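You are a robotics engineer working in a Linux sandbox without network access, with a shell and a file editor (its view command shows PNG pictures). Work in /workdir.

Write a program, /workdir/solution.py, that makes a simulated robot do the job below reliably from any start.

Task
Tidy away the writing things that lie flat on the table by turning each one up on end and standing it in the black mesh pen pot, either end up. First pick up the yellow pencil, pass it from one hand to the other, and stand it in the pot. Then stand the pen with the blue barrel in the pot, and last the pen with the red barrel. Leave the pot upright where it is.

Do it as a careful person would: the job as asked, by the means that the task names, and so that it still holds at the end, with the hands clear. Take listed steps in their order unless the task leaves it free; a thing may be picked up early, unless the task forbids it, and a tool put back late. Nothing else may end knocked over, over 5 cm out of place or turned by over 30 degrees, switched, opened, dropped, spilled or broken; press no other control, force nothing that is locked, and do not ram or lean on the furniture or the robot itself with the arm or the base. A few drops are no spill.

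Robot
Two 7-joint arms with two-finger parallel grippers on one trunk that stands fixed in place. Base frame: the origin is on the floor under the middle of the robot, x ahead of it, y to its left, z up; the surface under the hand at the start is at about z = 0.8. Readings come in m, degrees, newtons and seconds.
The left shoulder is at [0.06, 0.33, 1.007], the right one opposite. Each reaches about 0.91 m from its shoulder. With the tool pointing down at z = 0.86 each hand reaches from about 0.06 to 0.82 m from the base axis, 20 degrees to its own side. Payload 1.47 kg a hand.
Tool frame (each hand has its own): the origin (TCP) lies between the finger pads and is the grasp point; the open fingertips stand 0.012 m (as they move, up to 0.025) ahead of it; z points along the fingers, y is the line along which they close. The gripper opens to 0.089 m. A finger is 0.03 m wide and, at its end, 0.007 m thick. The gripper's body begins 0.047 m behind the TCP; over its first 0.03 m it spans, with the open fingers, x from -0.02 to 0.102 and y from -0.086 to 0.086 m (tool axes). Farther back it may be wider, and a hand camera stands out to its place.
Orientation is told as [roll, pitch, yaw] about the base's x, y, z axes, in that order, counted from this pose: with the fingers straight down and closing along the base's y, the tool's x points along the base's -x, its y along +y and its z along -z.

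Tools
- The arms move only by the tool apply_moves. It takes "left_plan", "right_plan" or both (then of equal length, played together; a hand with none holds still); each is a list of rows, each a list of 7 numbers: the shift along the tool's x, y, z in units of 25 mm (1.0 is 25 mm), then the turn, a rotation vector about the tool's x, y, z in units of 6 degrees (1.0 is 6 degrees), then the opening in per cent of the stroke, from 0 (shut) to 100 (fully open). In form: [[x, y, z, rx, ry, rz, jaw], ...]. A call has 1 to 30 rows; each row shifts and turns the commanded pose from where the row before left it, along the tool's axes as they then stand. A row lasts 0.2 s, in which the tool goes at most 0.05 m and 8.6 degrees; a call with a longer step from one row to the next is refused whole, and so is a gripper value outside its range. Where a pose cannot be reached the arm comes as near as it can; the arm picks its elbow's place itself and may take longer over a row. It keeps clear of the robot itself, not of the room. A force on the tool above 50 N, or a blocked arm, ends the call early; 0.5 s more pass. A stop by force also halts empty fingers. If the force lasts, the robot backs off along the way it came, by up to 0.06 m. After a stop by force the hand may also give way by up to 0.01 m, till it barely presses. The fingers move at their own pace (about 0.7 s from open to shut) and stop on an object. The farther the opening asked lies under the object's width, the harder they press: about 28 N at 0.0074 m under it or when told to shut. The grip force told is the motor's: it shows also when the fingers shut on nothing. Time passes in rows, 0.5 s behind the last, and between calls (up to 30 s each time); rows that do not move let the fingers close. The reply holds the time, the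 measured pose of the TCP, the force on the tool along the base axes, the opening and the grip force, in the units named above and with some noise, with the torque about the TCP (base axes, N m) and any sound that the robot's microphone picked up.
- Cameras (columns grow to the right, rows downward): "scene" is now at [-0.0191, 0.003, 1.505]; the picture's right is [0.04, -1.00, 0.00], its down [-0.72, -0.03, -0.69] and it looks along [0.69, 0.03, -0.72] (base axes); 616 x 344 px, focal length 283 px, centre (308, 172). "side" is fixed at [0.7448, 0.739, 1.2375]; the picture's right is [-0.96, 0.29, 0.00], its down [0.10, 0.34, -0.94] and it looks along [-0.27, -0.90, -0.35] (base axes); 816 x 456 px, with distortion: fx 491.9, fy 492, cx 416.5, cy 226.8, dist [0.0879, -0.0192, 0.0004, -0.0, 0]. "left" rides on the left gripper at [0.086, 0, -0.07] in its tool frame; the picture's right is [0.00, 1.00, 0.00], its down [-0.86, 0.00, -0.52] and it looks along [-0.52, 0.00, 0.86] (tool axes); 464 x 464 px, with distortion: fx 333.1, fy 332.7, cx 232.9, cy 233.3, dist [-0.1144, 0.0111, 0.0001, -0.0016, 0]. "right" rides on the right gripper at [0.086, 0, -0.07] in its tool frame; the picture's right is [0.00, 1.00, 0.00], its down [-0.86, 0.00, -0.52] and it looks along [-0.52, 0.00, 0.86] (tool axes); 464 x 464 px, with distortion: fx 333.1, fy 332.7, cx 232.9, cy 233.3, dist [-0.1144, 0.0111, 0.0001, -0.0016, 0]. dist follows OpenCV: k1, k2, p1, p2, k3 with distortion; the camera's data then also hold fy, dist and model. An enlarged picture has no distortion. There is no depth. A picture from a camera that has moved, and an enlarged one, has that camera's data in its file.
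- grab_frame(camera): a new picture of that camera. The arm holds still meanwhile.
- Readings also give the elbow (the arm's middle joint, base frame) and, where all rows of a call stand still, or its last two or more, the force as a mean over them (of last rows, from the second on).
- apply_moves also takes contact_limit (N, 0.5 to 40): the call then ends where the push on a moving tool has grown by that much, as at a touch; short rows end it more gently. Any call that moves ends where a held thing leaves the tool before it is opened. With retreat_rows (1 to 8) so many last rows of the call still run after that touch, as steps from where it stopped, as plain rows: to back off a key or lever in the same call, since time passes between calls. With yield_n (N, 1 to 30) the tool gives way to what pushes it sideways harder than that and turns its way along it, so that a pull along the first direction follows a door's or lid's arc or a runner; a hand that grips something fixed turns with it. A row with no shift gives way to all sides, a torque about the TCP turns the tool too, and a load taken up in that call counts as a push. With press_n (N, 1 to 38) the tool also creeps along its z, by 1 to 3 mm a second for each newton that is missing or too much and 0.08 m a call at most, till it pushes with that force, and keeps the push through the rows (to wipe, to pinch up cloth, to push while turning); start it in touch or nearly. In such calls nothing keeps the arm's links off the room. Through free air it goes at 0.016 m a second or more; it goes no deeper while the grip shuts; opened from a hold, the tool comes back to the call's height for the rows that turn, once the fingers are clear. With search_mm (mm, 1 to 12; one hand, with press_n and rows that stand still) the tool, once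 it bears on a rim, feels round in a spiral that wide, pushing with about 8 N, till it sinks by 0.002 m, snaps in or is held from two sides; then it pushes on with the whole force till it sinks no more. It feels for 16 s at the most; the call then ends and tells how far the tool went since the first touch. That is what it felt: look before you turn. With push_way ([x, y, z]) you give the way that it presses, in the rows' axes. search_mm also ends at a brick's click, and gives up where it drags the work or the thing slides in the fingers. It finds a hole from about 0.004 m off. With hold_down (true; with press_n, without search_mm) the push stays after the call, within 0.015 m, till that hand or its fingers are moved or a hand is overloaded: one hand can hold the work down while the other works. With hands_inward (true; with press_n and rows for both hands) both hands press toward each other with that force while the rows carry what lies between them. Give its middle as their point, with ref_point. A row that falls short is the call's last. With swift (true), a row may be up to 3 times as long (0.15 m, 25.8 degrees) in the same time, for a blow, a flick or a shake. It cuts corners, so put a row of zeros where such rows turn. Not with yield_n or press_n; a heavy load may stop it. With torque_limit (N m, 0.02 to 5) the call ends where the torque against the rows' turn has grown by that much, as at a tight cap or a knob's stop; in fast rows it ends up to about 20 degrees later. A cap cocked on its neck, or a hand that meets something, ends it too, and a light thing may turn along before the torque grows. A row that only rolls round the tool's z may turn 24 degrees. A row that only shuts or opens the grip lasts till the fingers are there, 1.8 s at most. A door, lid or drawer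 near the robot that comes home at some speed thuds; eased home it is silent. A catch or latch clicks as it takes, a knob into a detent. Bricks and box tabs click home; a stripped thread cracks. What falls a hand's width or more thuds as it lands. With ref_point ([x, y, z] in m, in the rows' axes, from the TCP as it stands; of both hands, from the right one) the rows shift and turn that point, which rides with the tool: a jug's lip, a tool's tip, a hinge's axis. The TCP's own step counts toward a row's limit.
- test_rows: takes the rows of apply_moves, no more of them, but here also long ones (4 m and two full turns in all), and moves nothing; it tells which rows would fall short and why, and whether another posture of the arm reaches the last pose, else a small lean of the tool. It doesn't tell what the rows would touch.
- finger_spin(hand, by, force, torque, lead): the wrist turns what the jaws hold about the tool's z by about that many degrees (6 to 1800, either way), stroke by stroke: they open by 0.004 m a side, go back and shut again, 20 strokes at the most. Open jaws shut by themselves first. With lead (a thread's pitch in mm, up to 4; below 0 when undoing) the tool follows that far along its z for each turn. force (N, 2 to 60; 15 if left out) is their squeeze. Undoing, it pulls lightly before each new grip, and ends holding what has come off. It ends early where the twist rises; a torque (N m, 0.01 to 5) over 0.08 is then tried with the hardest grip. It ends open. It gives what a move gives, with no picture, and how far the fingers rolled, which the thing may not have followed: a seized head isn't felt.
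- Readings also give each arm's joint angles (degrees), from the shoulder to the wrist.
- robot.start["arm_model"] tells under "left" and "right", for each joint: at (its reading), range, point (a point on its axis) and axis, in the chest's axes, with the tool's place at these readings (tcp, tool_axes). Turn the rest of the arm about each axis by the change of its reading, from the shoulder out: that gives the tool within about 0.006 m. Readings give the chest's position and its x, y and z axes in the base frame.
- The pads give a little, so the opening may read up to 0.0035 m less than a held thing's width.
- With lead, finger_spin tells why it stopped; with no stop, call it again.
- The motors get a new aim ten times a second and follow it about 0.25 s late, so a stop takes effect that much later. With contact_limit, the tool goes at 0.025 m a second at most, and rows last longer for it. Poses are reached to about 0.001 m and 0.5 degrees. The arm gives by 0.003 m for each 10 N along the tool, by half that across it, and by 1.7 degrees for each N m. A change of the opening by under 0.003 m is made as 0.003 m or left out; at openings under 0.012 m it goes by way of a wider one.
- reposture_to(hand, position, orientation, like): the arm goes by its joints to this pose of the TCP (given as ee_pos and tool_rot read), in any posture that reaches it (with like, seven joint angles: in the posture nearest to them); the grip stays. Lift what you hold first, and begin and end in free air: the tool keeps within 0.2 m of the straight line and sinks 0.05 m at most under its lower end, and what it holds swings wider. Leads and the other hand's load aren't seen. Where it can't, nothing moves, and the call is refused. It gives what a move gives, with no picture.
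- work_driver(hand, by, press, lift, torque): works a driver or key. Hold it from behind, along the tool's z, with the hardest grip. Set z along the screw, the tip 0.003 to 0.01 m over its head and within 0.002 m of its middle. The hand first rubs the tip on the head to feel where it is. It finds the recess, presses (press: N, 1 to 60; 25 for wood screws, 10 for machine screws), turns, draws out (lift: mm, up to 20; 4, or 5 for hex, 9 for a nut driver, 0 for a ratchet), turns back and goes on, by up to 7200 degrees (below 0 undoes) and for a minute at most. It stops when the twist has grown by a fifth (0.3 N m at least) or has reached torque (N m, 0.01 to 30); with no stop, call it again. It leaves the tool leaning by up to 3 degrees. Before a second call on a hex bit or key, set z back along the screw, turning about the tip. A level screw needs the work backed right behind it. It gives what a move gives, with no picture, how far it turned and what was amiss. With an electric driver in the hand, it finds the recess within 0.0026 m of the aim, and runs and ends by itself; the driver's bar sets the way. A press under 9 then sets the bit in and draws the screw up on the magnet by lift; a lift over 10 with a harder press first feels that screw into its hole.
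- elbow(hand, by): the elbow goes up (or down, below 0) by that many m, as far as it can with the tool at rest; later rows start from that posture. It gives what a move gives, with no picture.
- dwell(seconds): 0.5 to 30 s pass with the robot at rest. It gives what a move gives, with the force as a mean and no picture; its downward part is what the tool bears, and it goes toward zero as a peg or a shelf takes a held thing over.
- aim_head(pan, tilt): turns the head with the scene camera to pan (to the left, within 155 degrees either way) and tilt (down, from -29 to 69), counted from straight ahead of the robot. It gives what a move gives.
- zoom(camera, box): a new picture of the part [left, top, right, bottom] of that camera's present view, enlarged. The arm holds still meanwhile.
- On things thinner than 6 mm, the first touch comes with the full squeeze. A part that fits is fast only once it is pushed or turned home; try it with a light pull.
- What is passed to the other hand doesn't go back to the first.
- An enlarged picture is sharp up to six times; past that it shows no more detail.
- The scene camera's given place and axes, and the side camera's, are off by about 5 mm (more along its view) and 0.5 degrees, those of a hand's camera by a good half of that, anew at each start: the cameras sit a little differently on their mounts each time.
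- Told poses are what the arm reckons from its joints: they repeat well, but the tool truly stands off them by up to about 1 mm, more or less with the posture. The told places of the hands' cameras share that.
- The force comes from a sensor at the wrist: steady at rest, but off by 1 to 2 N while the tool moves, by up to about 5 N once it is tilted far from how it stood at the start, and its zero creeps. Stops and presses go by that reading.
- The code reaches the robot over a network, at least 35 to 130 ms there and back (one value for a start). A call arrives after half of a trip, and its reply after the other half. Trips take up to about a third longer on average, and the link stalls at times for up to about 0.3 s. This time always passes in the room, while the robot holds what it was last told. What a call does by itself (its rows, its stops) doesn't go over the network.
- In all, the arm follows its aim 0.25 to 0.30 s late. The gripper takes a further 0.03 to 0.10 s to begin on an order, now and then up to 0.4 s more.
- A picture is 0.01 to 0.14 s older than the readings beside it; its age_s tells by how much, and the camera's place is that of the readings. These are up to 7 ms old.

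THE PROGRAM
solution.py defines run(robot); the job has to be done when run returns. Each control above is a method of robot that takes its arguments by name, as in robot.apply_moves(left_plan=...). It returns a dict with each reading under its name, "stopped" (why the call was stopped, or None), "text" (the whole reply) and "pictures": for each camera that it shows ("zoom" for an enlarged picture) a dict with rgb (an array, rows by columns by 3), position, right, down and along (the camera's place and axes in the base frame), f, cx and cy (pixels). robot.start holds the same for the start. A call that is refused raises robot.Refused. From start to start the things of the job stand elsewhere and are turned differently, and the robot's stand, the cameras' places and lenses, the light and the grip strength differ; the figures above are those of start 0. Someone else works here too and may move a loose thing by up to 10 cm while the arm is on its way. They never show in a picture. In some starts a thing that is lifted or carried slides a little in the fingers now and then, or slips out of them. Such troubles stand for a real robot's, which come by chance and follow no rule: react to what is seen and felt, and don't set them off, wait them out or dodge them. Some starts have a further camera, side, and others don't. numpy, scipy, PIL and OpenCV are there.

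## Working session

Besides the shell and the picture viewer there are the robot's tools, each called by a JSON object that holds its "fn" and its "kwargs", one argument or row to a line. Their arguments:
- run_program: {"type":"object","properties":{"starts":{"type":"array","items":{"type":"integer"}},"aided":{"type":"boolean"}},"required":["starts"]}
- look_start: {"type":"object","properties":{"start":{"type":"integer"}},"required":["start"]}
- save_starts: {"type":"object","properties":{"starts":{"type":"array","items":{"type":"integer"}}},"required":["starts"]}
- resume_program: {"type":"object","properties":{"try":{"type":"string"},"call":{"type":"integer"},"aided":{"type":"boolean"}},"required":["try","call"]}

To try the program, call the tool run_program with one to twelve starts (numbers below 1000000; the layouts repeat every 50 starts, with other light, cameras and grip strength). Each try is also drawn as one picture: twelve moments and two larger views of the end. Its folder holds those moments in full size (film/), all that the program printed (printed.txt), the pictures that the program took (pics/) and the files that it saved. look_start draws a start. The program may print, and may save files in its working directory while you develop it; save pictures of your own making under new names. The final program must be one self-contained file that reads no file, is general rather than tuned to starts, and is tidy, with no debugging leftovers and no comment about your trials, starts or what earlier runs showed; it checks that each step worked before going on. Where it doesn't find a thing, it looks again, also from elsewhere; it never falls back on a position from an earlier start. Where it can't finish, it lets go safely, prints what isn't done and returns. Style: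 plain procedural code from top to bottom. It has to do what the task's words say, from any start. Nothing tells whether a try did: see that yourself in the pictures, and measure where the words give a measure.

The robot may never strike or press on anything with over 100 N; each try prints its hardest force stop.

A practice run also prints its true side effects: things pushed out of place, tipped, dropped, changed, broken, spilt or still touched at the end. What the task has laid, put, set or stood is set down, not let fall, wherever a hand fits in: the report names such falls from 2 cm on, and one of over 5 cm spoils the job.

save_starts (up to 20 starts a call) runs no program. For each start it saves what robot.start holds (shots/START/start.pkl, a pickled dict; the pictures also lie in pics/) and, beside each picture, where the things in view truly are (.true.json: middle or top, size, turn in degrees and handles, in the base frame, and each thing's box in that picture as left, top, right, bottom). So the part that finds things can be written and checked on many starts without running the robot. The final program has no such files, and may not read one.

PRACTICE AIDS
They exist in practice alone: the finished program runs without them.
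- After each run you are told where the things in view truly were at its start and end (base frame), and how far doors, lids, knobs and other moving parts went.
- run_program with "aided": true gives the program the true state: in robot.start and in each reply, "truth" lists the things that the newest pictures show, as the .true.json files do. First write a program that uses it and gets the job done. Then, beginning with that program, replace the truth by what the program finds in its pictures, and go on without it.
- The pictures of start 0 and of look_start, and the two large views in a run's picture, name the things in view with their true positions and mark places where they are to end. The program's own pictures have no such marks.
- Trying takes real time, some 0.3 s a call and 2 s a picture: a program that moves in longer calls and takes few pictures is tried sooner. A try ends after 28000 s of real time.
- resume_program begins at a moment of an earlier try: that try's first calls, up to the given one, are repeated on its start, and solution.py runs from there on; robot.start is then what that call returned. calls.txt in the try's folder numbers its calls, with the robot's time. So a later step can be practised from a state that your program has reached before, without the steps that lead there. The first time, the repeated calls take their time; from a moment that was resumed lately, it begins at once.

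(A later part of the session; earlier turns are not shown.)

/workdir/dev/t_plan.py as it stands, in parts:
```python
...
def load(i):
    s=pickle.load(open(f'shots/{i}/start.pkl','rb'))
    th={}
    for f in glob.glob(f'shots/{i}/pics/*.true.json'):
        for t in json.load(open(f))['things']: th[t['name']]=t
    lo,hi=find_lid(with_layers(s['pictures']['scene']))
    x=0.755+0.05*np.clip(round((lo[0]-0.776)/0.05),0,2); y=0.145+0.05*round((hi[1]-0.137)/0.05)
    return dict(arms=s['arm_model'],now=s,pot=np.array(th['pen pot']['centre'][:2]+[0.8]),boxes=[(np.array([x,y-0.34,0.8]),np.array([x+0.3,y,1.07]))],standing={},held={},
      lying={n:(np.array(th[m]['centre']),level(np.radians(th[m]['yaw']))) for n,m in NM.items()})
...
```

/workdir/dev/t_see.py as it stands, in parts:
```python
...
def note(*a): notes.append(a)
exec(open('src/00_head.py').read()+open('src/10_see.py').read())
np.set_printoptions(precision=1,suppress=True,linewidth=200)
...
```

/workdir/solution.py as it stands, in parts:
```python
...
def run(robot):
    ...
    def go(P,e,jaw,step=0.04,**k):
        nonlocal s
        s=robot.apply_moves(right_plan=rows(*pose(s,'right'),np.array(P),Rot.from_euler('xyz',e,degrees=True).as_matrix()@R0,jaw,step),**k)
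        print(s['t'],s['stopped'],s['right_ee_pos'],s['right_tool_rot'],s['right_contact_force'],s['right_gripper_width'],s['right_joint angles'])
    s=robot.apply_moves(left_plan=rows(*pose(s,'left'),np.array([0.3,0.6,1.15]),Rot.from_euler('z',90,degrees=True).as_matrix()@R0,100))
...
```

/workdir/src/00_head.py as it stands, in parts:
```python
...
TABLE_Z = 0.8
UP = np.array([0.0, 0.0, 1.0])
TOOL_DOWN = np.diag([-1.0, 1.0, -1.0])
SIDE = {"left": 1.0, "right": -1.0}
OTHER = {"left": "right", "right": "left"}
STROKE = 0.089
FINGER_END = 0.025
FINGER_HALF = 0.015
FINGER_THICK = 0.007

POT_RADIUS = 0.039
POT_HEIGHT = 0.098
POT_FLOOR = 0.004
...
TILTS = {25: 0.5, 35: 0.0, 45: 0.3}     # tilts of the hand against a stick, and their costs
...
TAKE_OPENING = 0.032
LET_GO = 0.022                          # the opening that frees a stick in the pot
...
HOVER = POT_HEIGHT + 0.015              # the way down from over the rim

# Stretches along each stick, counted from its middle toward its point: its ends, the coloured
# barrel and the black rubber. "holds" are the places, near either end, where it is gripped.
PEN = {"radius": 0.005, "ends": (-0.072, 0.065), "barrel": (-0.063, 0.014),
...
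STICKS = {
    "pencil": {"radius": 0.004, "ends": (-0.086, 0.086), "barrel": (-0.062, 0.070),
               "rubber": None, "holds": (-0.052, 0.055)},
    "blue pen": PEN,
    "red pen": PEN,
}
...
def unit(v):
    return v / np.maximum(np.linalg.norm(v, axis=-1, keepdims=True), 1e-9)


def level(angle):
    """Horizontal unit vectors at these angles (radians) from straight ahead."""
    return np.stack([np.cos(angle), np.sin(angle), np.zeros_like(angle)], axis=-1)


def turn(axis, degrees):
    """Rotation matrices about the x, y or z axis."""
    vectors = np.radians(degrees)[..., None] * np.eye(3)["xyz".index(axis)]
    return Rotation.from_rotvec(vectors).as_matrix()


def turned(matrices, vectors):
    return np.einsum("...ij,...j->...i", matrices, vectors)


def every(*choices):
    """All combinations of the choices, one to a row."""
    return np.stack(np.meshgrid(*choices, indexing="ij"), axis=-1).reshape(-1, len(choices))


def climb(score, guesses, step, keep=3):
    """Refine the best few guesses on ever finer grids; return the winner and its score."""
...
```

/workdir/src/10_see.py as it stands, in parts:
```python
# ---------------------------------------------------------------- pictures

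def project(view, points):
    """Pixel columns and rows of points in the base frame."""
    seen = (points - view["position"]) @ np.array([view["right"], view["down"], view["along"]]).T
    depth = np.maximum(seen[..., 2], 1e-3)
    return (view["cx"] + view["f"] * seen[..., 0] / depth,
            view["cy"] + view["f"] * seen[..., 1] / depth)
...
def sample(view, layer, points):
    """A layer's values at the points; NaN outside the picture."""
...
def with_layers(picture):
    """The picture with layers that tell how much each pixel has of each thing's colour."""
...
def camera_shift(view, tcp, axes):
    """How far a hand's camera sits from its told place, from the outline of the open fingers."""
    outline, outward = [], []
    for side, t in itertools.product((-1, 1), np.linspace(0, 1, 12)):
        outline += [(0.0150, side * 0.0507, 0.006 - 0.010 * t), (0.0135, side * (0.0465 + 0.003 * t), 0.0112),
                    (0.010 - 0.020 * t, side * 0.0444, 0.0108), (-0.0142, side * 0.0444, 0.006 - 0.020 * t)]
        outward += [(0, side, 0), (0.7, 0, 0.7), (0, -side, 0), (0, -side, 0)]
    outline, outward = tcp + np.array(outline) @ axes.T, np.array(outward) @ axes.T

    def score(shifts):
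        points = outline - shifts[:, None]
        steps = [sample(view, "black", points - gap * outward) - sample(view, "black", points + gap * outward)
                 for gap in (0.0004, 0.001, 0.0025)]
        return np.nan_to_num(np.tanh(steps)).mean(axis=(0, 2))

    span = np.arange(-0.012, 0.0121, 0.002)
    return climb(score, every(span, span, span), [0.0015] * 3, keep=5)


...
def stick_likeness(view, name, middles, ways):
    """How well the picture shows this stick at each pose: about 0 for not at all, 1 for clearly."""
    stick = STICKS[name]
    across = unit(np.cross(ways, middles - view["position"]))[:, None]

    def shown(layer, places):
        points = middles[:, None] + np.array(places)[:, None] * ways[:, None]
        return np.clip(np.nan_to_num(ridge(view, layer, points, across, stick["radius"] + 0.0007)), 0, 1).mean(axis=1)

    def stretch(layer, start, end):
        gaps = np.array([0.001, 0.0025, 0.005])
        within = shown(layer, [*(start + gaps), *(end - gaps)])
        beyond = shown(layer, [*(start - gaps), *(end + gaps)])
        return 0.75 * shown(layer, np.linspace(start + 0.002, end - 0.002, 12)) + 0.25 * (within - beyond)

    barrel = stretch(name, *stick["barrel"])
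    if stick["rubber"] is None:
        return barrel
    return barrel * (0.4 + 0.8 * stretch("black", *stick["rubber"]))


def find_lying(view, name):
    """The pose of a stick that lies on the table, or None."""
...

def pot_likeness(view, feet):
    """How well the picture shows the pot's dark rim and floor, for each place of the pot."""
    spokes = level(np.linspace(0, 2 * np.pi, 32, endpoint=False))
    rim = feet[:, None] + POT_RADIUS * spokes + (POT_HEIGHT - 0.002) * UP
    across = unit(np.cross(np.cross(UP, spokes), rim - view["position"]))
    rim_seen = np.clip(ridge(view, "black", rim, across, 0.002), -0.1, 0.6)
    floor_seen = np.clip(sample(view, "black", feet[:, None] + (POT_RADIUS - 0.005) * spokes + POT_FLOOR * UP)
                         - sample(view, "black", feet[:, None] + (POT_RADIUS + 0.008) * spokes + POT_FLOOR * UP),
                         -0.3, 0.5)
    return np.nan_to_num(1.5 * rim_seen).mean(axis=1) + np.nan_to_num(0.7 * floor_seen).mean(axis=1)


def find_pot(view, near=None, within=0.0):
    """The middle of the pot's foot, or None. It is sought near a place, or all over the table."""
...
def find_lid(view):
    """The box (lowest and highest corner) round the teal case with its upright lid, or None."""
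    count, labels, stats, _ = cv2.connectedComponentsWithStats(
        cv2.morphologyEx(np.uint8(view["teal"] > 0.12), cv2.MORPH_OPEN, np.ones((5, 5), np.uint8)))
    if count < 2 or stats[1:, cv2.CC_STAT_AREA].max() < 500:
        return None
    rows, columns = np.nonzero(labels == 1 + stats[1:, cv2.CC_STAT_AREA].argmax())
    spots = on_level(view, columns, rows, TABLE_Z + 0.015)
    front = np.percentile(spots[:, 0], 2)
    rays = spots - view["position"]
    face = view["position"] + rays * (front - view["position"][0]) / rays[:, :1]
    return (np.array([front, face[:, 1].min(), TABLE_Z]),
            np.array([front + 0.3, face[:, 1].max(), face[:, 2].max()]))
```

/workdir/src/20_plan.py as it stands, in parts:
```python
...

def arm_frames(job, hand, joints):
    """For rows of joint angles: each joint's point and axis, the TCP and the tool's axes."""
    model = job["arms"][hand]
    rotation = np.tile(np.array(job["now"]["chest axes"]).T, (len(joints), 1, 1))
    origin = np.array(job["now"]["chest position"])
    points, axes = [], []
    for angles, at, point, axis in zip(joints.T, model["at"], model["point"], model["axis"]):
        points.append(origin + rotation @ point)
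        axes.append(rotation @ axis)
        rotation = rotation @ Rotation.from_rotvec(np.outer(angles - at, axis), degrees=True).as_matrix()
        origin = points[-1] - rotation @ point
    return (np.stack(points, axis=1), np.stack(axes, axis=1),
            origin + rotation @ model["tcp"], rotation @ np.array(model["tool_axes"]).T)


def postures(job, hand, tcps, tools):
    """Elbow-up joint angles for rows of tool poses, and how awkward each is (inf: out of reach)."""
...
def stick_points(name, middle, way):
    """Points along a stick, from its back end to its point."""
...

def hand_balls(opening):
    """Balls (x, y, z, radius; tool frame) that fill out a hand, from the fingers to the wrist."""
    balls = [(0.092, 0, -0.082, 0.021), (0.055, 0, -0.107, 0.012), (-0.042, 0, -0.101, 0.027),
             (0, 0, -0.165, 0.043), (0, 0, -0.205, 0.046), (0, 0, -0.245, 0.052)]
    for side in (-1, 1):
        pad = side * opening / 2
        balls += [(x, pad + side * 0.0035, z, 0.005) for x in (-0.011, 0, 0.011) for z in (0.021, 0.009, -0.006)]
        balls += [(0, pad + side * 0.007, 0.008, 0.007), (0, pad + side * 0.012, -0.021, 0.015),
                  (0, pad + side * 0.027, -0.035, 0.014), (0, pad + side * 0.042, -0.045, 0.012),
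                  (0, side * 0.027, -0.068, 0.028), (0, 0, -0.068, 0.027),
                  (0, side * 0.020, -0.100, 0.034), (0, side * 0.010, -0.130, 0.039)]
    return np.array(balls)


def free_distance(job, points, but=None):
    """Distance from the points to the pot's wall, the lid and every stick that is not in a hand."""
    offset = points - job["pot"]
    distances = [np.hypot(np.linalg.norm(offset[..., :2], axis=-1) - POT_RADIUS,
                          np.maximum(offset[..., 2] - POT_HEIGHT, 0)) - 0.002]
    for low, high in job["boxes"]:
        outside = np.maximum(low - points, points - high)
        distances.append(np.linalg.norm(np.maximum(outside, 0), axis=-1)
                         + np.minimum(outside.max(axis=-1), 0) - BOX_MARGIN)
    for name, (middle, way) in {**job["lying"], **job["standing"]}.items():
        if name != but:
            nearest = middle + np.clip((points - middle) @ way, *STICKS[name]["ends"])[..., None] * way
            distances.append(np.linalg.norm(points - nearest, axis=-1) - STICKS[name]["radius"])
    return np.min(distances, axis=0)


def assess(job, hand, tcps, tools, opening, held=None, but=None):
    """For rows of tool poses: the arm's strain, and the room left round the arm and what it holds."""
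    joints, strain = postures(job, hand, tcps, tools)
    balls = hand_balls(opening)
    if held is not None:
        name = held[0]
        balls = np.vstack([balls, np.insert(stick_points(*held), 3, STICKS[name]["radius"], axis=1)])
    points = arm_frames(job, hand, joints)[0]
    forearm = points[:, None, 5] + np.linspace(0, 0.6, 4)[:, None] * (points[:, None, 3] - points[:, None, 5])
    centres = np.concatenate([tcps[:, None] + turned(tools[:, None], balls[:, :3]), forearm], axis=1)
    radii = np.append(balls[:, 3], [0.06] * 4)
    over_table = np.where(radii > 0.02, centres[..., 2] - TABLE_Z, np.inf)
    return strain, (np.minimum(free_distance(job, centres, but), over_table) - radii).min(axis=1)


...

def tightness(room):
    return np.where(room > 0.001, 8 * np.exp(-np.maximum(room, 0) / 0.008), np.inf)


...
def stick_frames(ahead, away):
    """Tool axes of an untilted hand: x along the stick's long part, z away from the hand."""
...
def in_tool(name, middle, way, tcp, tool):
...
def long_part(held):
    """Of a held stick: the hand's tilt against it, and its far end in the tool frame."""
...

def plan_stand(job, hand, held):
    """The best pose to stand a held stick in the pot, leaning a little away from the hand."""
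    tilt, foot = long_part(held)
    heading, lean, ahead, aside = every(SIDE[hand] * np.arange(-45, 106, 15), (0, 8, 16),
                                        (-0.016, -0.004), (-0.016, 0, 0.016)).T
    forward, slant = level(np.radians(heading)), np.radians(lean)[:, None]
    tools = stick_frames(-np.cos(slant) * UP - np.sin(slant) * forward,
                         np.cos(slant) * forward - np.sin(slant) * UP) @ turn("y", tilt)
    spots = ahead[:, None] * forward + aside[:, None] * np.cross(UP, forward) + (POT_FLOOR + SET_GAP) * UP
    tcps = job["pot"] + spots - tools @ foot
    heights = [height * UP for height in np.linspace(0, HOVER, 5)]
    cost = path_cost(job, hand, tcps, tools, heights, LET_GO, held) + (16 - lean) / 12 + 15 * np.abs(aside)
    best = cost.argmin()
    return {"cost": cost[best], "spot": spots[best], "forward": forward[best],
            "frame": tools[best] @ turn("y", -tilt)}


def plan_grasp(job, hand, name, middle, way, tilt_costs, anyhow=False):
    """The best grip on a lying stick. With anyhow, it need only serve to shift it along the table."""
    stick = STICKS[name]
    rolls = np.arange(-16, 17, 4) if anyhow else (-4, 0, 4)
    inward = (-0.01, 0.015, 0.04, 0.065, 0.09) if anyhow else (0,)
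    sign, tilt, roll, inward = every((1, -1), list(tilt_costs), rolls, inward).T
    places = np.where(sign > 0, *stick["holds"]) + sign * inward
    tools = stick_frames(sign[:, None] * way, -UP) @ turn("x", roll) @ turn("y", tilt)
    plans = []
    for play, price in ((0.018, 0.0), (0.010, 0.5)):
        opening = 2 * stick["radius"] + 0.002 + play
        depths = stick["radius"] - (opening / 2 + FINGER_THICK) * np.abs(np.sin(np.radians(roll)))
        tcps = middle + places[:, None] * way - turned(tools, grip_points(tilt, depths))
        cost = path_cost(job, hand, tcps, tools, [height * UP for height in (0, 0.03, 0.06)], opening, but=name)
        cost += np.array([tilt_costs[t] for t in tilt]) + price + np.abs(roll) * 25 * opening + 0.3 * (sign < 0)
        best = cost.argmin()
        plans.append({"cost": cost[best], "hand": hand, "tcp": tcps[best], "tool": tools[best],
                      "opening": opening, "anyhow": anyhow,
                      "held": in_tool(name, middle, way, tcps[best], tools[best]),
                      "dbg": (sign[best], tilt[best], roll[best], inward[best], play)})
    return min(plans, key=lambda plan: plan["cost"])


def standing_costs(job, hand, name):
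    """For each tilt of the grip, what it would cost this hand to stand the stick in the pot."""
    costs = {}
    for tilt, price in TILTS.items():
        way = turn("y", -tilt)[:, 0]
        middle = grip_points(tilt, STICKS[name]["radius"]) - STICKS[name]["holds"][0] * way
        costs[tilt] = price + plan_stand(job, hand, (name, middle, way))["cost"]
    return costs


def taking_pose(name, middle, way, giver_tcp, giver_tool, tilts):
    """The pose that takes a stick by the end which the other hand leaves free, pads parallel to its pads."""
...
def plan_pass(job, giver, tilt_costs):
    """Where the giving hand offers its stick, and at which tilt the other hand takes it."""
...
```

```bash
cd /workdir; python3 - <<'E'
p='src/10_see.py'; s=open(p).read()
s=s.replace('''    across = unit(np.cross(ways, middles - view["position"]))[:, None]

    def shown(layer, places):
        points = middles[:, None] + np.array(places)[:, None] * ways[:, None]
''','''    across = unit(np.cross(ways, middles - view["position"]))[:, None]
    surface = middles[:, None] + 0.8 * stick["radius"] * np.cross(ways[:, None], across)

    def shown(layer, places):
        points = surface + np.array(places)[:, None] * ways[:, None]
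''')
s=s.replace('''    if stick["rubber"] is None:
        return barrel
''','''    if stick["rubber"] is None:
        ferrule, cone = sample(view, "redness", surface + [[-0.069], [0.075]] * ways[:, None]).T
        return barrel * (1 + np.clip(np.nan_to_num(cone - ferrule), -0.1, 0.1))
''')
s=s.replace('''def pot_likeness(''','''def find_held(view, held, tcp, tool):
    """A held stick's pose in the tool frame, which may have slid or swung between the pads; or None."""
    name, middle, way = held
    pivot = middle + ((np.array([-0.01, 0, 0.02]) - middle) @ way) * way
    pivot[1] = 0

    def poses(rows):
        swing, slide, skew, aside = rows.T
        ways = unit(turn("y", swing) @ (way * [1, 0, 1]) + skew[..., None] * [0, 1, 0])
        return pivot + ((middle - pivot) @ way + slide)[..., None] * ways + aside[..., None] * [0, 1, 0], ways

    def score(rows):
        middles, ways = poses(rows)
        return (stick_likeness(view, name, tcp + middles @ tool.T, ways @ tool.T)
                - 0.002 * np.abs(rows[:, 0]) - np.abs(rows[:, 1]))

    best, value = climb(score, every(np.arange(-30, 31, 3), np.arange(-0.04, 0.04, 0.002), (-0.03, 0, 0.03), [0]),
                        [2, 0.002, 0.015, 0.0006])
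    note("held", name, best, value)
    return (name, *poses(best)) if value > 0.25 else None


def find_standing(views, name, pot):
    """The pose of a stick that has its foot on the pot's floor and its top out of the rim, or None."""
    back, point = STICKS[name]["ends"]
    span = np.arange(-0.032, 0.033, 0.008)
    spots = every(span, span)
    spots = spots[np.linalg.norm(spots, axis=1) < 0.035]
    tops = np.vstack([spots, 0.033 * level(np.radians(np.arange(0, 360, 8)))[:, :2]])
    guesses = np.array([[*foot, *top] for foot in spots for top in tops])
    found = []
    for sign, low in ((1, -back), (-1, point)):

        def poses(rows):
            feet = pot + np.insert(rows[..., :2], 2, POT_FLOOR, axis=-1)
            rising = unit(pot + np.insert(rows[..., 2:], 2, POT_HEIGHT, axis=-1) - feet)
            return feet + low * rising, sign * rising

        def score(rows):
            outside = np.maximum(np.linalg.norm(rows.reshape(-1, 2, 2), axis=2) - 0.036, 0).sum(axis=1)
            return np.mean([stick_likeness(view, name, *poses(rows)) for view in views], axis=0) - 50 * outside

        best, value = climb(score, guesses, [0.004] * 4)
        found.append((value, poses(best)))
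        note("standing", name, best, value)
    value, pose = max(found, key=lambda result: result[0])
    return pose if value > 0.08 else None


def pot_likeness(''')
s=s.replace('''    return climb(score, every(span, span, span), [0.0015] * 3, keep=5)''','''    best, value = climb(score, every(span, span, span), [0.0015] * 3, keep=5)
    note("camera", best, value)
    return best @ axes, value''')
open(p,'w').write(s)

p='src/20_plan.py'; s=open(p).read()
a=s.index('def assess('); b=s.index('def tightness')
s=s[:a]+'''def assess(job, hand, tcps, tools, opening, held=None, but=None, in_transit=False):
    """For rows of tool poses: the arm's strain, and the room left round the arm and what it holds.

    In transit, the fingers keep off the table too, and everything keeps off the other hand."""
    joints, strain = postures(job, hand, tcps, tools)
    balls = hand_balls(opening, held)
    points = arm_frames(job, hand, joints)[0]
    forearm = points[:, None, 5] + np.linspace(0, 0.6, 4)[:, None] * (points[:, None, 3] - points[:, None, 5])
    centres = np.concatenate([tcps[:, None] + turned(tools[:, None], balls[:, :3]), forearm], axis=1)
    radii = np.append(balls[:, 3], [0.06] * 4)
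    over_table = np.where((radii > 0.02) | in_transit, centres[..., 2] - TABLE_Z, np.inf)
    distances = np.minimum(free_distance(job, centres, but), over_table)
    if in_transit:
        other = OTHER[hand]
        tcp, tool = pose_of(job, other)
        balls = hand_balls(job["now"][other + "_gripper_width"], job["held"].get(other))
        gaps = np.linalg.norm(centres[:, :, None] - tcp - balls[:, :3] @ tool.T, axis=-1) - balls[:, 3]
        distances = np.minimum(distances, gaps.min(axis=-1))
    return strain, (distances - radii).min(axis=1)


def path_cost(job, hand, tcps, tools, offsets, opening, held=None, but=None):
    """The cost of each pose together with its way in, which leads through the offsets."""
    stations = np.concatenate([tcps + offset for offset in offsets])
    strain, room = assess(job, hand, stations, np.tile(tools, (len(offsets), 1, 1)), opening, held, but)
    return strain.reshape(len(offsets), -1).max(axis=0) + tightness(room.reshape(len(offsets), -1).min(axis=0))


'''+s[b:]
s=s.replace('''def hand_balls(opening):
    """Balls (x, y, z, radius; tool frame) that fill out a hand, from the fingers to the wrist."""''','''def hand_balls(opening, held=None):
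    """Balls (x, y, z, radius; tool frame) that fill out a hand up to the wrist, and what it holds."""''')
s=s.replace('''    return np.array(balls)
''','''    if held is not None:
        balls += [(*point, STICKS[held[0]]["radius"]) for point in stick_points(*held)]
    return np.array(balls)
''')
s=s.replace('''def arm_frames(''','''def pose_of(job, hand):
    """The TCP and the tool's axes (as columns), from the latest readings."""
    rotation = Rotation.from_euler("xyz", job["now"][hand + "_tool_rot"], degrees=True)
    return np.array(job["now"][hand + "_ee_pos"]), rotation.as_matrix() @ TOOL_DOWN


def turn_needed(job, hand, tools):
    """The angle between the hand as it stands and each of these tool axes."""
    return np.degrees(Rotation.from_matrix(pose_of(job, hand)[1].T @ tools).magnitude())


def arm_frames(''',1)
s=s.replace('''(0, 8, 16),
                                        (-0.016, -0.004), (-0.016, 0, 0.016)).T''','''(0, 7, 14),
                                        (-0.017, -0.006, 0.002), (-0.016, 0, 0.016)).T''')
s=s.replace('''+ (16 - lean) / 12 + 15 * np.abs(aside)
''','''+ (14 - lean) / 12
    cost += 15 * np.abs(aside) + 200 * (0.002 - ahead) * (not job["standing"]) + changing(job, hand, tools)
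''')
s=s.replace('''def plan_stand(''','''def changing(job, hand, tools):
    """A small cost for turning the hand, so that a second look does not upset a good choice."""
    return np.minimum(turn_needed(job, hand, tools) / 30, 1.0)


def plan_stand(''')
s=s.replace("rolls = np.arange(-16, 17, 4) if anyhow else (-4, 0, 4)","rolls = (-8, -4, 0, 4, 8) if anyhow else (-4, 0, 4)")
s=s.replace("inward = (-0.01, 0.015, 0.04, 0.065, 0.09) if anyhow","inward = np.arange(-0.01, 0.1, 0.015) if anyhow")
s=s.replace('''+ price + np.abs(roll) * 25 * opening + 0.3 * (sign < 0)
''','''+ price + 0.3 * (sign < 0) + changing(job, hand, tools)
        cost += 6 * (1 - depths / stick["radius"])
''')
s=s.replace('''"opening": opening, "anyhow": anyhow,''','''"opening": opening, "kind": "shift" if anyhow else "grip",''')
s=s.replace('''def standing_costs(''','''def plan_rake(job, hand, name, middle, way):
    """The best way to draw a stick sideways into the open with the shut fingers, as with a blade."""
    radius = STICKS[name]["radius"]
    side, flip, roll, place, length = every((1, -1), (0, 180), (20, 30, 37, 45), (-0.045, 0, 0.045), (0.05, 0.08)).T
    frames = stick_frames(side[:, None] * way, -UP)
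    pulls = frames[:, :, 1]
    tools = frames @ turn("x", roll)
    touches = middle + place[:, None] * way
    edges = touches - radius * UP - (radius / np.tan(np.radians(45 - roll / 2)) + 0.005)[:, None] * pulls
    tcps = edges - tools @ [0, FINGER_THICK, FINGER_END]
    tools = tools @ turn("z", flip)
    strokes = length[:, None] * pulls
    cost = path_cost(job, hand, tcps, tools, [0.06 * UP, 0.03 * UP, 0, strokes / 2, strokes + 0.015 * pulls], 0, but=name)
    cost += 20 * np.abs(place) + changing(job, hand, tools)
    cost += crowding(job, hand, name, touches + strokes) - crowding(job, hand, name, touches)
    best = cost.argmin()
    return {"cost": cost[best], "hand": hand, "tcp": tcps[best], "tool": tools[best], "opening": 0.0,
            "kind": "rake", "stroke": strokes[best], "dbg": (side[best], flip[best], roll[best], place[best], length[best])}


def crowding(job, hand, name, spots):
    """How bad these spots are for gripping a stick: hemmed in, or too far from or near to the arm."""
    reach = np.linalg.norm((spots - job["arms"][hand]["point"][0])[..., :2], axis=-1)
    return 40 * (np.maximum(0.1 - free_distance(job, spots, name), 0)
                 + np.maximum(reach - 0.62, 0) + np.maximum(0.45 - spots[..., 0], 0))


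def plan_lay(job, hand):
    """The pose that lays the held stick down in the open, where it is easy to grip anew."""
    held = name, middle, way = job["held"][hand]
    tcp, tool = pose_of(job, hand)
    x, y, heading = every(np.arange(0.48, 0.7, 0.05), SIDE[hand] * np.arange(0, 0.26, 0.05), np.arange(0, 360, 30)).T
    middles = np.column_stack([x, y, 0 * x + TABLE_Z + STICKS[name]["radius"]])
    frames = stick_frames(level(np.radians(heading)), -UP)
    tools = frames @ turn("y", long_part(held)[0])
    tcps = middles - tools @ middle
    later = []
    for flip in (0, 180):
        grips = frames @ turn("z", flip)
        later.append(path_cost(job, hand, middles - 0.05 * grips[:, :, 0] + 0.025 * UP, grips @ turn("y", 35), [0], 0.03))
    cost = path_cost(job, hand, tcps, tools, [0, 0.05 * UP], 0.03, held) + np.min(later, axis=0)
    cost += 5 * np.linalg.norm(tcps - tcp, axis=1) + turn_needed(job, hand, tools) / 90
    cost += crowding(job, hand, name, stick_points(name, middles, frames[:, :, 0])).max(axis=1)
    best = cost.argmin()
    return tcps[best], tools[best]


def plan_view(job, hand, target):
    """A pose from which the hand's camera looks down at a point from close by."""
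    heading, tilt, distance = every(np.arange(0, 360, 20), (0, -12, 12), (0.3, 0.36, 0.44)).T
    tools = stick_frames(level(np.radians(heading)), -UP) @ turn("y", tilt)
    tcps = target - turned(tools, CAMERA_PLACE + distance[:, None] * CAMERA_CLEAR_VIEW)
    strain, room = assess(job, hand, tcps, tools, STROKE)
    best = np.argmin(strain + tightness(room - 0.02) + 10 * distance + turn_needed(job, hand, tools) / 180)
    return tcps[best], tools[best]


def standing_costs(''')
s=s.replace('''    return costs


def taking''','''    least = min(costs.values())
    return {tilt: cost - least for tilt, cost in costs.items()} if np.isfinite(least) else TILTS


def taking''')
open(p,'w').write(s)
p='src/00_head.py'; s=open(p).read()
s=s.replace('''FINGER_THICK = 0.007
''','''FINGER_THICK = 0.007
CAMERA_PLACE = np.array([0.086, 0.0, -0.07])
CAMERA_CLEAR_VIEW = np.array([-0.4, 0.0, 0.92])     # from a hand's camera, past the fingertips
''')
open(p,'w').write(s)
E
cat > src/30_act.py <<'E'
# ---------------------------------------------------------------- moving

def move(job, hand, stations, opening=None, step=0.035, rest=1, **options):
    """Lead a hand straight through (TCP, axes) stations. True if the moves ran to their end."""
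    if opening is not None:
        job["opening"][hand] = opening
    jaw = 100 * job["opening"][hand] / STROKE
    tcp, tool = pose_of(job, hand)
    rows = []
    for next_tcp, next_tool in stations:
        twist = Rotation.from_matrix(tool.T @ next_tool).as_rotvec(degrees=True)
        count = int(np.ceil(max(np.linalg.norm(next_tcp - tcp) / step, np.linalg.norm(twist) / 8) - 1e-6))
        for i in range(count):
            axes = tool @ Rotation.from_rotvec(twist * i / count, degrees=True).as_matrix()
            rows.append([*((next_tcp - tcp) @ axes / count / 0.025), *(twist / count / 6), jaw])
        tcp, tool = next_tcp, next_tool
    rows += [[0, 0, 0, 0, 0, 0, jaw]] * rest
    for first in range(0, len(rows), 30):
        job["now"] = job["robot"].apply_moves(**{hand + "_plan": np.array(rows[first:first + 30]).tolist()}, **options)
        if hand in job["held"] and not grips(job, hand, job["held"][hand][0]):
            print(f"The {job['held'].pop(hand)[0]} slipped out of the {hand} hand.")
            return False
        if job["now"]["stopped"]:
            return False
    return True


def shift(job, hand, by, **options):
    tcp, tool = pose_of(job, hand)
    return move(job, hand, [(tcp + by, tool)], **options)


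def set_fingers(job, hand, opening):
    move(job, hand, [], opening, rest=3)


def grips(job, hand, name):
    """Whether the fingers stand about as far apart as the stick is thick."""
    return -0.005 < job["now"][hand + "_gripper_width"] - 2 * STICKS[name]["radius"] < 0.007


def travel(job, hand, tcp, tool, opening=None):
    """Bring a hand to a pose by a way that keeps clear of things. True if it got there."""
    start, start_tool = pose_of(job, hand)
    joints = np.array(job["now"][hand + "_joint angles"])
    goal = postures(job, hand, tcp[None], tool[None])[0][0]
    count = 3 + int(max(np.linalg.norm(tcp - start) / 0.03, np.abs(goal - joints)[4:].max() / 7))
    turning = arm_frames(job, hand, np.linspace(joints, goal, count))[3]
    turning[-1] = tool
    widest = max(opening or 0, job["now"][hand + "_gripper_width"])
    ways = []
    for height, front in every(TABLE_Z + np.array([0, 0.15, 0.22, 0.3, 0.38]), (1.0, 0.68, 0.6, 0.52)):
        raised = [np.maximum(end, [-1, -1, height]) for end in (start, tcp)]
        drawn = [np.minimum(end, [front, 1, 2]) for end in raised]
        stations = ([(spot, start_tool) for spot in spots_along(start, raised[0], drawn[0])]
                    + list(zip(np.linspace(*drawn, count), turning))[1:]
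                    + [(spot, tool) for spot in spots_along(drawn[1], raised[1], tcp)])
        tcps, tools = (np.array(part) for part in zip(*stations))
        strain, room = assess(job, hand, tcps, tools, widest, job["held"].get(hand), in_transit=True)
        cost = (np.exp(-room / 0.012).sum() * 4 + 100 * (room < 0).sum() + np.minimum(strain, 30).max() / 3
                + 2 * np.linalg.norm(np.diff([start, *tcps], axis=0), axis=1).sum())
        ways.append((cost, stations, (height, front, room.min(), strain.max())))
    note("travel", hand, tcp, goal, min(ways, key=lambda way: way[0])[::2])
    if not move(job, hand, min(ways, key=lambda way: way[0])[1], opening):
        return False
    return np.linalg.norm(pose_of(job, hand)[0] - tcp) < 0.015 and turn_needed(job, hand, tool) < 4


def spots_along(*corners):
    """Points about 3 cm apart along a line with corners, without its first."""
    return [spot for a, b in zip(corners, corners[1:])
            for spot in np.linspace(a, b, 1 + int(np.ceil(np.linalg.norm(b - a) / 0.03)))[1:]]


def park(job, hand):
    """Bring an empty hand high to its own side, out of the other's way and of the head's view."""
    home = np.array([0.38, SIDE[hand] * 0.5, TABLE_Z + 0.35])
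    if np.linalg.norm(pose_of(job, hand)[0] - home) > 0.05:
        tools = stick_frames(level(np.radians(np.arange(0, 360, 15))), -UP)
        joints, strain = postures(job, hand, np.tile(home, (len(tools), 1)), tools)
        spin = np.abs(joints[:, 6] - job["now"][hand + "_joint angles"][6])
        travel(job, hand, home, tools[np.argmin(strain + spin / 60)])


def feel_down(job, hand, tcp, tool):
    """Lower the fingertips till they touch the table at this pose. False if they meet something else."""
    if not move(job, hand, [(tcp + 0.04 * UP, tool), (tcp + 0.012 * UP, tool)], step=0.015):
        return False
    move(job, hand, [(tcp + 0.004 * UP, tool)], step=0.002, contact_limit=3)
    if not job["now"]["stopped"]:
        move(job, hand, [(tcp - 0.006 * UP, tool)], step=0.001, contact_limit=3)
    note("touch", pose_of(job, hand)[0] - tcp)
    return pose_of(job, hand)[0][2] - tcp[2] < 0.003


# ---------------------------------------------------------------- looking

def hand_view(job, hand):
    rows, columns = job["robot"].start["pictures"][hand]["rgb"].shape[:2]
    view = with_layers(job["robot"].zoom(camera=hand, box=[0, 0, columns, rows])["pictures"]["zoom"])
    view["position"] = view["position"] + pose_of(job, hand)[1] @ job["shift"][hand]
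    return view


def scene_view(job, target, half_width):
    """An enlarged picture from the head that shows so much to each side of a point."""
    scene = job["scene"]
    size = np.array(scene["rgb"].shape[1::-1])
    half = size * min(0.5, half_width * scene["f"] / ((target - scene["position"]) @ scene["along"]) / size[0])
    centre = np.clip(project(scene, target - job["shift"]["scene"]), half, size - half)
    box = [int(edge) for edge in (*(centre - half), *(centre + half))]
    view = with_layers(job["robot"].zoom(camera="scene", box=box)["pictures"]["zoom"])
    view["position"] = view["position"] + job["shift"]["scene"]
    return view


def close_view(job, hand, target):
    travel(job, hand, *plan_view(job, hand, target), STROKE)
    return hand_view(job, hand)


def table_views(job):
    """Pictures of the table, one by one: from the head, again with the arms aside, then from the hands."""
    for arms_aside in (False, True):
        if arms_aside:
            park(job, "left")
            park(job, "right")
        for x, y in itertools.product((0.68, 0.42), (-0.2, 0.05, 0.3)):
            yield scene_view(job, np.array([x, y, TABLE_Z]), 0.32)
    for hand in ("right", "left"):
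        for x, y in ((0.5, 0.05), (0.72, 0.05), (0.72, 0.35), (0.5, 0.35)):
            yield close_view(job, hand, np.array([x, SIDE[hand] * y, TABLE_Z]))
        park(job, hand)


def calibrate(job, hand):
    """Find where the hand's camera truly sits, unless an earlier picture showed the fingers better."""
    shift_found, clearness = camera_shift(hand_view(job, hand), *pose_of(job, hand))
    if clearness > job["clearness"][hand]:
        job["shift"][hand], job["clearness"][hand] = job["shift"][hand] + shift_found, clearness


def look_at_lid(job):
    lid = find_lid(scene_view(job, np.array([0.8, 0.0, TABLE_Z + 0.1]), 0.55))
    note("lid", lid)
    job["boxes"] = DESK_ENDS + ([] if lid is None else [lid])


def survey(job):
    """Find the pot and the lid, and line the three cameras up with the arms."""
    job["now"] = job["robot"].aim_head(pan=5, tilt=48)
    job["scene"] = job["robot"].grab_frame(camera="scene")["pictures"]["scene"]
    for hand in SIDE:
        calibrate(job, hand)
        park(job, hand)
        calibrate(job, hand)
    look_at_lid(job)
    for view in table_views(job):
        pot = find_pot(view)
        if pot is None:
            continue
        job["pot"] = pot
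        pot = find_pot(close_view(job, "right", pot + POT_HEIGHT / 2 * UP), pot, 0.12)
        if pot is None:
            continue
        job["pot"] = pot
        from_head = find_pot(scene_view(job, pot + POT_HEIGHT / 2 * UP, 0.18), pot, 0.05)
        if from_head is not None:
            job["shift"]["scene"] = pot - from_head
            job["boxes"][len(DESK_ENDS):] = [box + pot - from_head for box in job["boxes"][len(DESK_ENDS):]]
        return
    raise RuntimeError("the pen pot was not found")


def look_into_pot(job, hand):
    """Note what stands in the pot, and how, from an empty hand's camera and from the head."""
    target = job["pot"] + 0.07 * UP
    views = [close_view(job, hand, target), scene_view(job, target, 0.18)]
    pot = find_pot(views[0], job["pot"], 0.12)
    if pot is not None:
        job["pot"] = pot
    for name in job["begun"]:
        pose = find_standing(views, name, job["pot"])
        if pose is None:
            job["standing"].pop(name, None)
        else:
            job["standing"][name] = pose


def locate(job, name):
    """Find a stick on the table, noting on the way where the others lie."""
    job["lying"].pop(name, None)
    for view in table_views(job):
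        note_lying(job, view)
        if name in job["lying"]:
            return
    raise RuntimeError(f"the {name} was not found")


def note_lying(job, view):
    """Note the sticks that a picture shows lying; return their names."""
    poses = {name: find_lying(view, name) for name in STICKS if name not in job["standing"]}
    poses = {name: pose for name, pose in poses.items() if pose is not None}
    job["lying"].update(poses)
    return list(poses)


def check_hold(job, hand, view):
    """Note how the stick now sits in the hand. False if it cannot be seen there."""
    held = find_held(view, job["held"][hand], *pose_of(job, hand))
    if held is not None:
        job["held"][hand] = held
    note("hold", hand)
    return held is not None


# ---------------------------------------------------------------- the steps of the job

def choose_pick(job, name, hands, tilt_costs):
    """A grip that serves for the next step; failing that, a way to bring the stick into the open."""
    def cheapest(plans):
        return min(plans, key=lambda plan: plan["cost"])

    pose = job["lying"][name]
    plan = cheapest([plan_grasp(job, hand, name, *pose, tilt_costs[hand]) for hand in hands])
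    if plan["cost"] > DETOUR_COST:
        any_tilt = dict.fromkeys((-30, -15, 0, 15, 30, 45), 0.0)
        detour = cheapest([plan_grasp(job, hand, name, *pose, any_tilt, anyhow=True) for hand in hands]
                          + [plan_rake(job, hand, name, *pose) for hand in hands])
        if detour["cost"] + DETOUR_COST < plan["cost"]:
            plan = detour
    note("pick", name, plan["hand"], plan["kind"], plan["cost"], plan["dbg"])
    if not np.isfinite(plan["cost"]):
        raise RuntimeError(f"the {name} lies where no hand can get at it")
    return plan


def pick_up(job, name, hands, to_pass):
    """One try at lifting a stick. It may also end with the stick lying in a better place."""
    tilt_costs = {hand: TILTS if to_pass else standing_costs(job, hand, name) for hand in hands}
    plan = choose_pick(job, name, hands, tilt_costs)
    hand = plan["hand"]
    park(job, OTHER[hand])
    for _ in range(4):
        if not travel(job, hand, plan["tcp"] + 0.06 * UP, plan["tool"], plan["opening"]):
            return
        view = hand_view(job, hand)
        if name not in note_lying(job, view):
            return
        earlier, plan = plan, choose_pick(job, name, [hand], tilt_costs)
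        if np.linalg.norm(plan["tcp"] - earlier["tcp"]) < 0.015 and turn_needed(job, hand, plan["tool"]) < 8:
            break
    else:
        return
    job["opening"][hand] = plan["opening"]
    if not feel_down(job, hand, plan["tcp"], plan["tool"]):
        shift(job, hand, 0.06 * UP)
        return
    if plan["kind"] == "rake":
        shift(job, hand, 0.0012 * UP)
        shift(job, hand, plan["stroke"], step=0.005, contact_limit=8)
        shift(job, hand, 0.06 * UP)
        return
    shift(job, hand, 0.0006 * UP)
    set_fingers(job, hand, 0)
    if not grips(job, hand, name):
        shift(job, hand, 0.06 * UP, opening=plan["opening"])
        return
    job["held"][hand] = plan["held"]
    del job["lying"][name]
    if shift(job, hand, 0.06 * UP, step=0.015) and plan["kind"] == "shift":
        lay_down(job, hand)


def lay_down(job, hand):
    """Lay the held stick on the table, in the open, and let go."""
    tcp, tool = plan_lay(job, hand)
    if travel(job, hand, tcp + 0.05 * UP, tool):
        feel_down(job, hand, tcp, tool)
        job["held"].pop(hand, None)
        set_fingers(job, hand, 0.03)
        shift(job, hand, 0.06 * UP)


def pass_over(job, giver):
    """Pass the held stick to the other hand. True once that hand alone has had it."""
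    taker = OTHER[giver]
    name = job["held"][giver][0]
    plan = plan_pass(job, giver, standing_costs(job, taker, name)) if check_hold(job, giver, hand_view(job, giver)) else None
    if plan is None or not np.isfinite(plan["cost"]):
        lay_down(job, giver)
        return False
    note("pass", plan["cost"], plan["dbg"])

    def target():
        tcp, tool = pose_of(job, giver)
        _, middle, way = job["held"][giver]
        middle, way = tcp + tool @ middle, tool @ way
        return middle, way, *taking_pose(name, middle, way, tcp, tool, plan["tilt"])

    if not travel(job, giver, plan["tcp"], plan["tool"]):
        return False
    _, _, tcp, tool = target()
    if not travel(job, taker, tcp - 0.06 * tool[:, 2], tool, TAKE_OPENING):
        return False
    if not check_hold(job, giver, hand_view(job, giver)):
        return False
    middle, way, tcp, tool = target()
    move(job, taker, [(tcp - 0.04 * tool[:, 2], tool)])
    move(job, taker, [(tcp, tool)], step=0.005, contact_limit=5)
    set_fingers(job, taker, 0)
    if not grips(job, taker, name):
        shift(job, taker, -0.06 * tool[:, 2], opening=TAKE_OPENING)
        return False
    job["held"] = {taker: in_tool(name, middle, way, *pose_of(job, taker))}
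    set_fingers(job, giver, TAKE_OPENING)
    shift(job, giver, -0.06 * pose_of(job, giver)[1][:, 2])
    passed = grips(job, taker, name)
    park(job, giver)
    return passed


def stand_in_pot(job, hand):
    """Lower the held stick into the pot, let go just over its floor and see whether it stands."""
    def target():
        tilt, foot = long_part(job["held"][hand])
        tool = plan["frame"] @ turn("y", tilt)
        return job["pot"] + plan["spot"] - tool @ foot, tool

    name = job["held"][hand][0]
    over_pot = False
    for _ in range(6):
        view = hand_view(job, hand)
        pot = find_pot(view, job["pot"], 0.12) if over_pot else None
        if pot is not None:
            job["pot"] = pot
        plan = plan_stand(job, hand, job["held"][hand]) if check_hold(job, hand, view) else None
        if plan is None or not np.isfinite(plan["cost"]):
            lay_down(job, hand)
            return
        note("stand", plan["cost"], plan["spot"], plan["frame"][:, 0], plan["forward"])
        tcp, tool = target()
        if np.linalg.norm(pose_of(job, hand)[0] - tcp - HOVER * UP) < 0.025 and turn_needed(job, hand, tool) < 8:
            break
        over_pot = travel(job, hand, tcp + (HOVER + 0.01) * UP, tool)
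        if not over_pot:
            return
    else:
        return
    if not move(job, hand, [(tcp + HOVER * UP, tool), (tcp + 0.08 * UP, tool)], step=0.01):
        return
    lowered = move(job, hand, [(tcp + 0.025 * UP, tool)], step=0.005, contact_limit=4)
    if lowered:
        check_hold(job, hand, hand_view(job, hand))
        tcp, tool = target()
        move(job, hand, [(tcp, tool)], step=0.003, contact_limit=3)
    if hand in job["held"] and pose_of(job, hand)[0][2] > tcp[2] + 0.012:
        move(job, hand, [(tcp + HOVER * UP, tool)], step=0.01)
        return
    note("release", hand)
    job["held"].pop(hand, None)
    set_fingers(job, hand, LET_GO)
    shift(job, hand, 0.012 * UP - 0.015 * tool[:, 2], step=0.005)
    shift(job, hand, 0.06 * UP - 0.04 * tool[:, 2], step=0.02)
    foot = job["pot"] + plan["spot"]
    rising = unit(job["pot"] + 0.033 * plan["forward"] + POT_HEIGHT * UP - foot)
    job["standing"][name] = (foot + 0.08 * rising, rising)
    look_into_pot(job, hand)


def put_away(job, name, to_pass):
    """Work on one stick, from whatever state it is in, till it stands in the pot."""
    hands = list(SIDE)
    job["begun"].append(name)
    for _ in range(16):
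        for hand in [hand for hand in job["held"] if not grips(job, hand, name)]:
            del job["held"][hand]
        holder = next(iter(job["held"]), None)
        if holder is None:
            locate(job, name)
            pick_up(job, name, hands, to_pass)
        elif to_pass:
            if pass_over(job, holder):
                hands, to_pass = [OTHER[holder]], False
        else:
            stand_in_pot(job, holder)
        if name in job["standing"]:
            return
    raise RuntimeError(f"the {name} would not go into the pot")


def run(robot):
    job = {"robot": robot, "now": robot.start, "arms": robot.start["arm_model"],
           "opening": dict.fromkeys(SIDE, STROKE), "clearness": dict.fromkeys(SIDE, 0.45),
           "shift": {camera: np.zeros(3) for camera in (*SIDE, "scene")},
           "pot": np.array([2.0, 0.0, TABLE_Z]), "boxes": list(DESK_ENDS),
           "lying": {}, "standing": {}, "held": {}, "begun": []}
    note("job", job)
    try:
        survey(job)
        for name in STICKS:
            put_away(job, name, to_pass=name == "pencil")
    except (RuntimeError, robot.Refused) as trouble:
        print(f"Cannot go on: {trouble}.")
    for hand in list(job["held"]):
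        lay_down(job, hand)
    for hand in SIDE:
        park(job, hand)
    left_over = [name for name in STICKS if name not in job["standing"]]
    print("Not in the pot: " + ", ".join(left_over) if left_over else "All three stand in the pot.")
E
python3 - <<'E'
p='/workdir/src/00_head.py'; s=open(p).read()
s=s.replace('''
# Stretches along''','''DETOUR_COST = 6.0                       # of moving a stick into the open before gripping it

# The desk's cluttered ends, as boxes (lowest and highest corner) that the arms stay out of.
DESK_ENDS = [np.array([[0.2, 0.66, TABLE_Z], [1.2, 1.2, TABLE_Z + 0.24]]),
             np.array([[0.2, -1.2, TABLE_Z], [1.2, -0.6, TABLE_Z + 0.1]])]

# Stretches along''')
open(p,'w').write(s)
p='/workdir/src/10_see.py'; s=open(p).read()
s=s.replace('''    return (np.array([front, face[:, 1].min(), TABLE_Z]),
            np.array([front + 0.3, face[:, 1].max(), face[:, 2].max()]))''','''    return np.array([[front, face[:, 1].min(), TABLE_Z], [front + 0.3, face[:, 1].max(), face[:, 2].max()]])''')
open(p,'w').write(s)
E
cat > dev/wrap.py <<'E'

# ======== development wrapper
import pickle, sys, time, traceback
np.set_printoptions(precision=4, suppress=True, linewidth=250)
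DEV = {"truth": {}, "views": [], "calls": 0, "tt": {}}
NM = {'pencil': 'pencil', 'blue pen': 'blue ballpoint pen', 'red pen': 'red ballpoint pen'}
def _f(x):
    if isinstance(x, (float, np.floating)): return '%.4g' % round(float(x), 4)
    if isinstance(x, np.ndarray) and x.ndim: return '[' + ' '.join(_f(y) for y in x) + ']'
    if isinstance(x, (tuple, list)): return '(' + ' '.join(_f(y) for y in x) + ')'
    return str(x)
def note(*a):
    if a[0] == "job": DEV["job"] = a[1]; return
    job = DEV["job"]; T = DEV["truth"]; extra = ""
    if a[0] == "lying":
        if a[3] < 0.12: return
        t = T.get(NM[a[1]])
        if t: extra = "err " + _f(np.array([*((a[2][:2] - t['centre'][:2]) * 1000), (np.degrees(a[2][2]) - t['yaw'] + 180) % 360 - 180]).round(1))
    if a[0] == "pot" and 'pen pot' in T: extra = "err " + _f(((a[1] - T['pen pot']['centre'][:2]) * 1000).round(1))
    if a[0] in ("hold", "release") and a[1] in job["held"]:
        n, m, w = job["held"][a[1]]; p, R = pose_of(job, a[1]); t = T.get(NM[n]); W = R @ w
        extra = f"tilt {long_part(job['held'][a[1]])[0]:.1f} mid {_f((m*1000).round(1))} elev {np.degrees(np.arcsin(W[2])):.1f}"
        if t: extra += f" TRUE mid {_f((((t['centre'] - p) @ R) * 1000).round(1))} tilt {t.get('tilt')} z {t.get('foot_top_z')}"
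    if a[0] == "standing" and NM[a[1]] in T: extra = str({k: T[NM[a[1]]].get(k) for k in ('centre', 'yaw', 'tilt')})
    print("  #", *[_f(x) for x in a], extra)
class Spy:
    def __init__(s, r): s.r = r; s.start = r.start; s.Refused = r.Refused; s.see(r.start)
    def see(s, out):
        for t in out.get("truth") or []:
            old = DEV["truth"].get(t["name"]); DEV["truth"][t["name"]] = t
            if old and t["name"] in (*NM.values(), "pen pot") and old["centre"][2] < 0.86 and t["centre"][2] < 0.86 and np.linalg.norm(np.subtract(old["centre"], t["centre"])[:2]) > 0.008:
                print("  ! moved", t["name"], old["centre"], old.get("yaw"), "->", t["centre"], t.get("yaw"))
    def __getattr__(s, k):
        def call(**kw):
            out = getattr(s.r, k)(**kw); DEV["calls"] += 1; s.see(out)
            who = [f.name for f in traceback.extract_stack()[:-1]][-4:]
            if k == "apply_moves":
                h = "left" if "left_plan" in kw else "right"; ex = ""
                held = DEV["job"]["held"].get(h)
                if held and NM[held[0]] in [t["name"] for t in out.get("truth") or []]:
                    p, R = pose_of({"now": out}, h); ex = "inhand " + _f((((DEV["truth"][NM[held[0]]]['centre'] - p) @ R) * 1000).round(0))
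                print(DEV["calls"], out["t"], h[0], len(kw[h + "_plan"]), ">".join(w for w in who if w not in ("move", "put_away", "_run", "run")), out[h + "_ee_pos"], "w", out[h + "_gripper_width"], "F", out[h + "_contact_force"], "q", [round(x) for x in out[h + "_joint angles"]], ex, (out["stopped"] or "")[:110], [(a, b) for a, b in out.items() if "sound" in a or "short" in a or "heard" in a] or "")
            if k == "zoom":
                job = DEV["job"]; pic = dict(out["pictures"]["zoom"]); pic["rgb"] = cv2.imencode(".png", pic["rgb"])[1]
                DEV["views"].append(dict(call=DEV["calls"], cam=kw["camera"], who=who, pic=pic, truth=dict(DEV["truth"]), seen=[t["name"] for t in out.get("truth") or []], now={a: b for a, b in job["now"].items() if a not in ("pictures", "truth")},
                    **{a: pickle.loads(pickle.dumps(job[a])) for a in ("shift", "held", "pot", "lying", "standing")}))
                print(DEV["calls"], "zoom", kw["camera"], "view", len(DEV["views"]) - 1, ">".join(who[-3:-1]))
            return out
        return call
_run = run
def run(robot):
    try: _run(Spy(robot))
    except Exception: traceback.print_exc(file=sys.stdout)
    pickle.dump(DEV["views"], open("views.pkl", "wb"))
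    print("\n" * 3 + "." * 3000)
E
sed -i 's/print("\\n" \* 3 + "." \* 3000)/print(" " * 3000 + "end")/' dev/wrap.py
cat > dev/build.sh <<'E'
cd /workdir; cat src/*.py dev/wrap.py > solution.py; python3 -m py_compile solution.py
E
bash dev/build.sh; df -h /workdir | tail -1
```

```text
/dev/vda        252G  1.6G   80G   2% /
```

{"fn": "run_program", "kwargs": {
  "starts": [0],
  "aided": true
}}

```text
start 0: the program ran to its end; ended at 110 s after 77 calls; force stops 0; side effects: none; picture: runs/005_start0/film.png
truly, at the start (base frame, m): pencil middle [0.618, 0.167, 0.804], turned 76.0 degrees; pen pot middle [0.732, 0.156, 0.849], turned -95.0 degrees; blue ballpoint pen middle [0.652, -0.016, 0.805], turned -98.0 degrees; red ballpoint pen middle [0.546, -0.093, 0.805], turned -76.0 degrees; red pen button middle [0.528, -0.025, 0.805], slid to -0.0 (shut 0.0, open 0.005)
truly, at the end (base frame, m): pencil middle [0.618, 0.167, 0.804], turned 76.0 degrees; pen pot middle [0.732, 0.156, 0.849], turned -95.0 degrees; blue ballpoint pen middle [0.652, -0.016, 0.805], turned -98.0 degrees; red ballpoint pen middle [0.546, -0.093, 0.805], turned -76.0 degrees; visit form middle [0.495, -0.442, 0.8], its own corners [[0.359, -0.329, 0.8], [0.352, -0.545, 0.801], [0.631, -0.555, 0.8], [0.638, -0.339, 0.8]], 100% lying open; lab request pad middle [0.581, 0.615, 0.805], turned -84.0 degrees; lined note sheet middle [0.49, -0.702, 0.8], its own corners [[0.345, -0.602, 0.801], [0.356, -0.817, 0.8], [0.635, -0.803, 0.8], [0.624, -0.587, 0.8]], 100% lying open
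truly, parts that move: red pen button slides from 0 (shut) to 5 (open) mm: -0 at the start, -0 to -0 on the way, -0 at the end; teal clipboard latch turns from 0 (shut) to 30 (open) degrees: -0 at the start, -0 to -0 on the way, -0 at the end; teal clipboard lid turns from 0 (shut) to 110 (open) degrees: 91.1 at the start, 91.1 to 91.1 on the way, 91.1 at the end; blue pen button slides from 0 (shut) to 5 (open) mm: -0 at the start, -0 to -0 on the way, -0 at the end; teal clipboard clip turns from 0 (shut) to 50 (open) degrees: -0 at the start, -0 to -0 on the way, -0 at the end; teal clipboard pen flap turns from 0 (shut) to 91 (open) degrees: -0 at the start, -0 to -0 on the way, -0 at the end; black pen button slides from 0 (shut) to 5 (open) mm: -0 at the start, -0 to -0 on the way, -0 at the end
                                                                                                                                                                                                                                                                                                                                                                                                                                                                                                                                                                                                                                                                                                                                                                                                                                                                                                                                                                                                                                                                                                                                                                                                                                                                                                                                                                                                                                                                                                                                                                                                                                                  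                                                                                                                                                                                                                                                                                                                                                                                                                                                                                                                                                                                                                                                                                                                                                                                                                                                                                                                                              end
```

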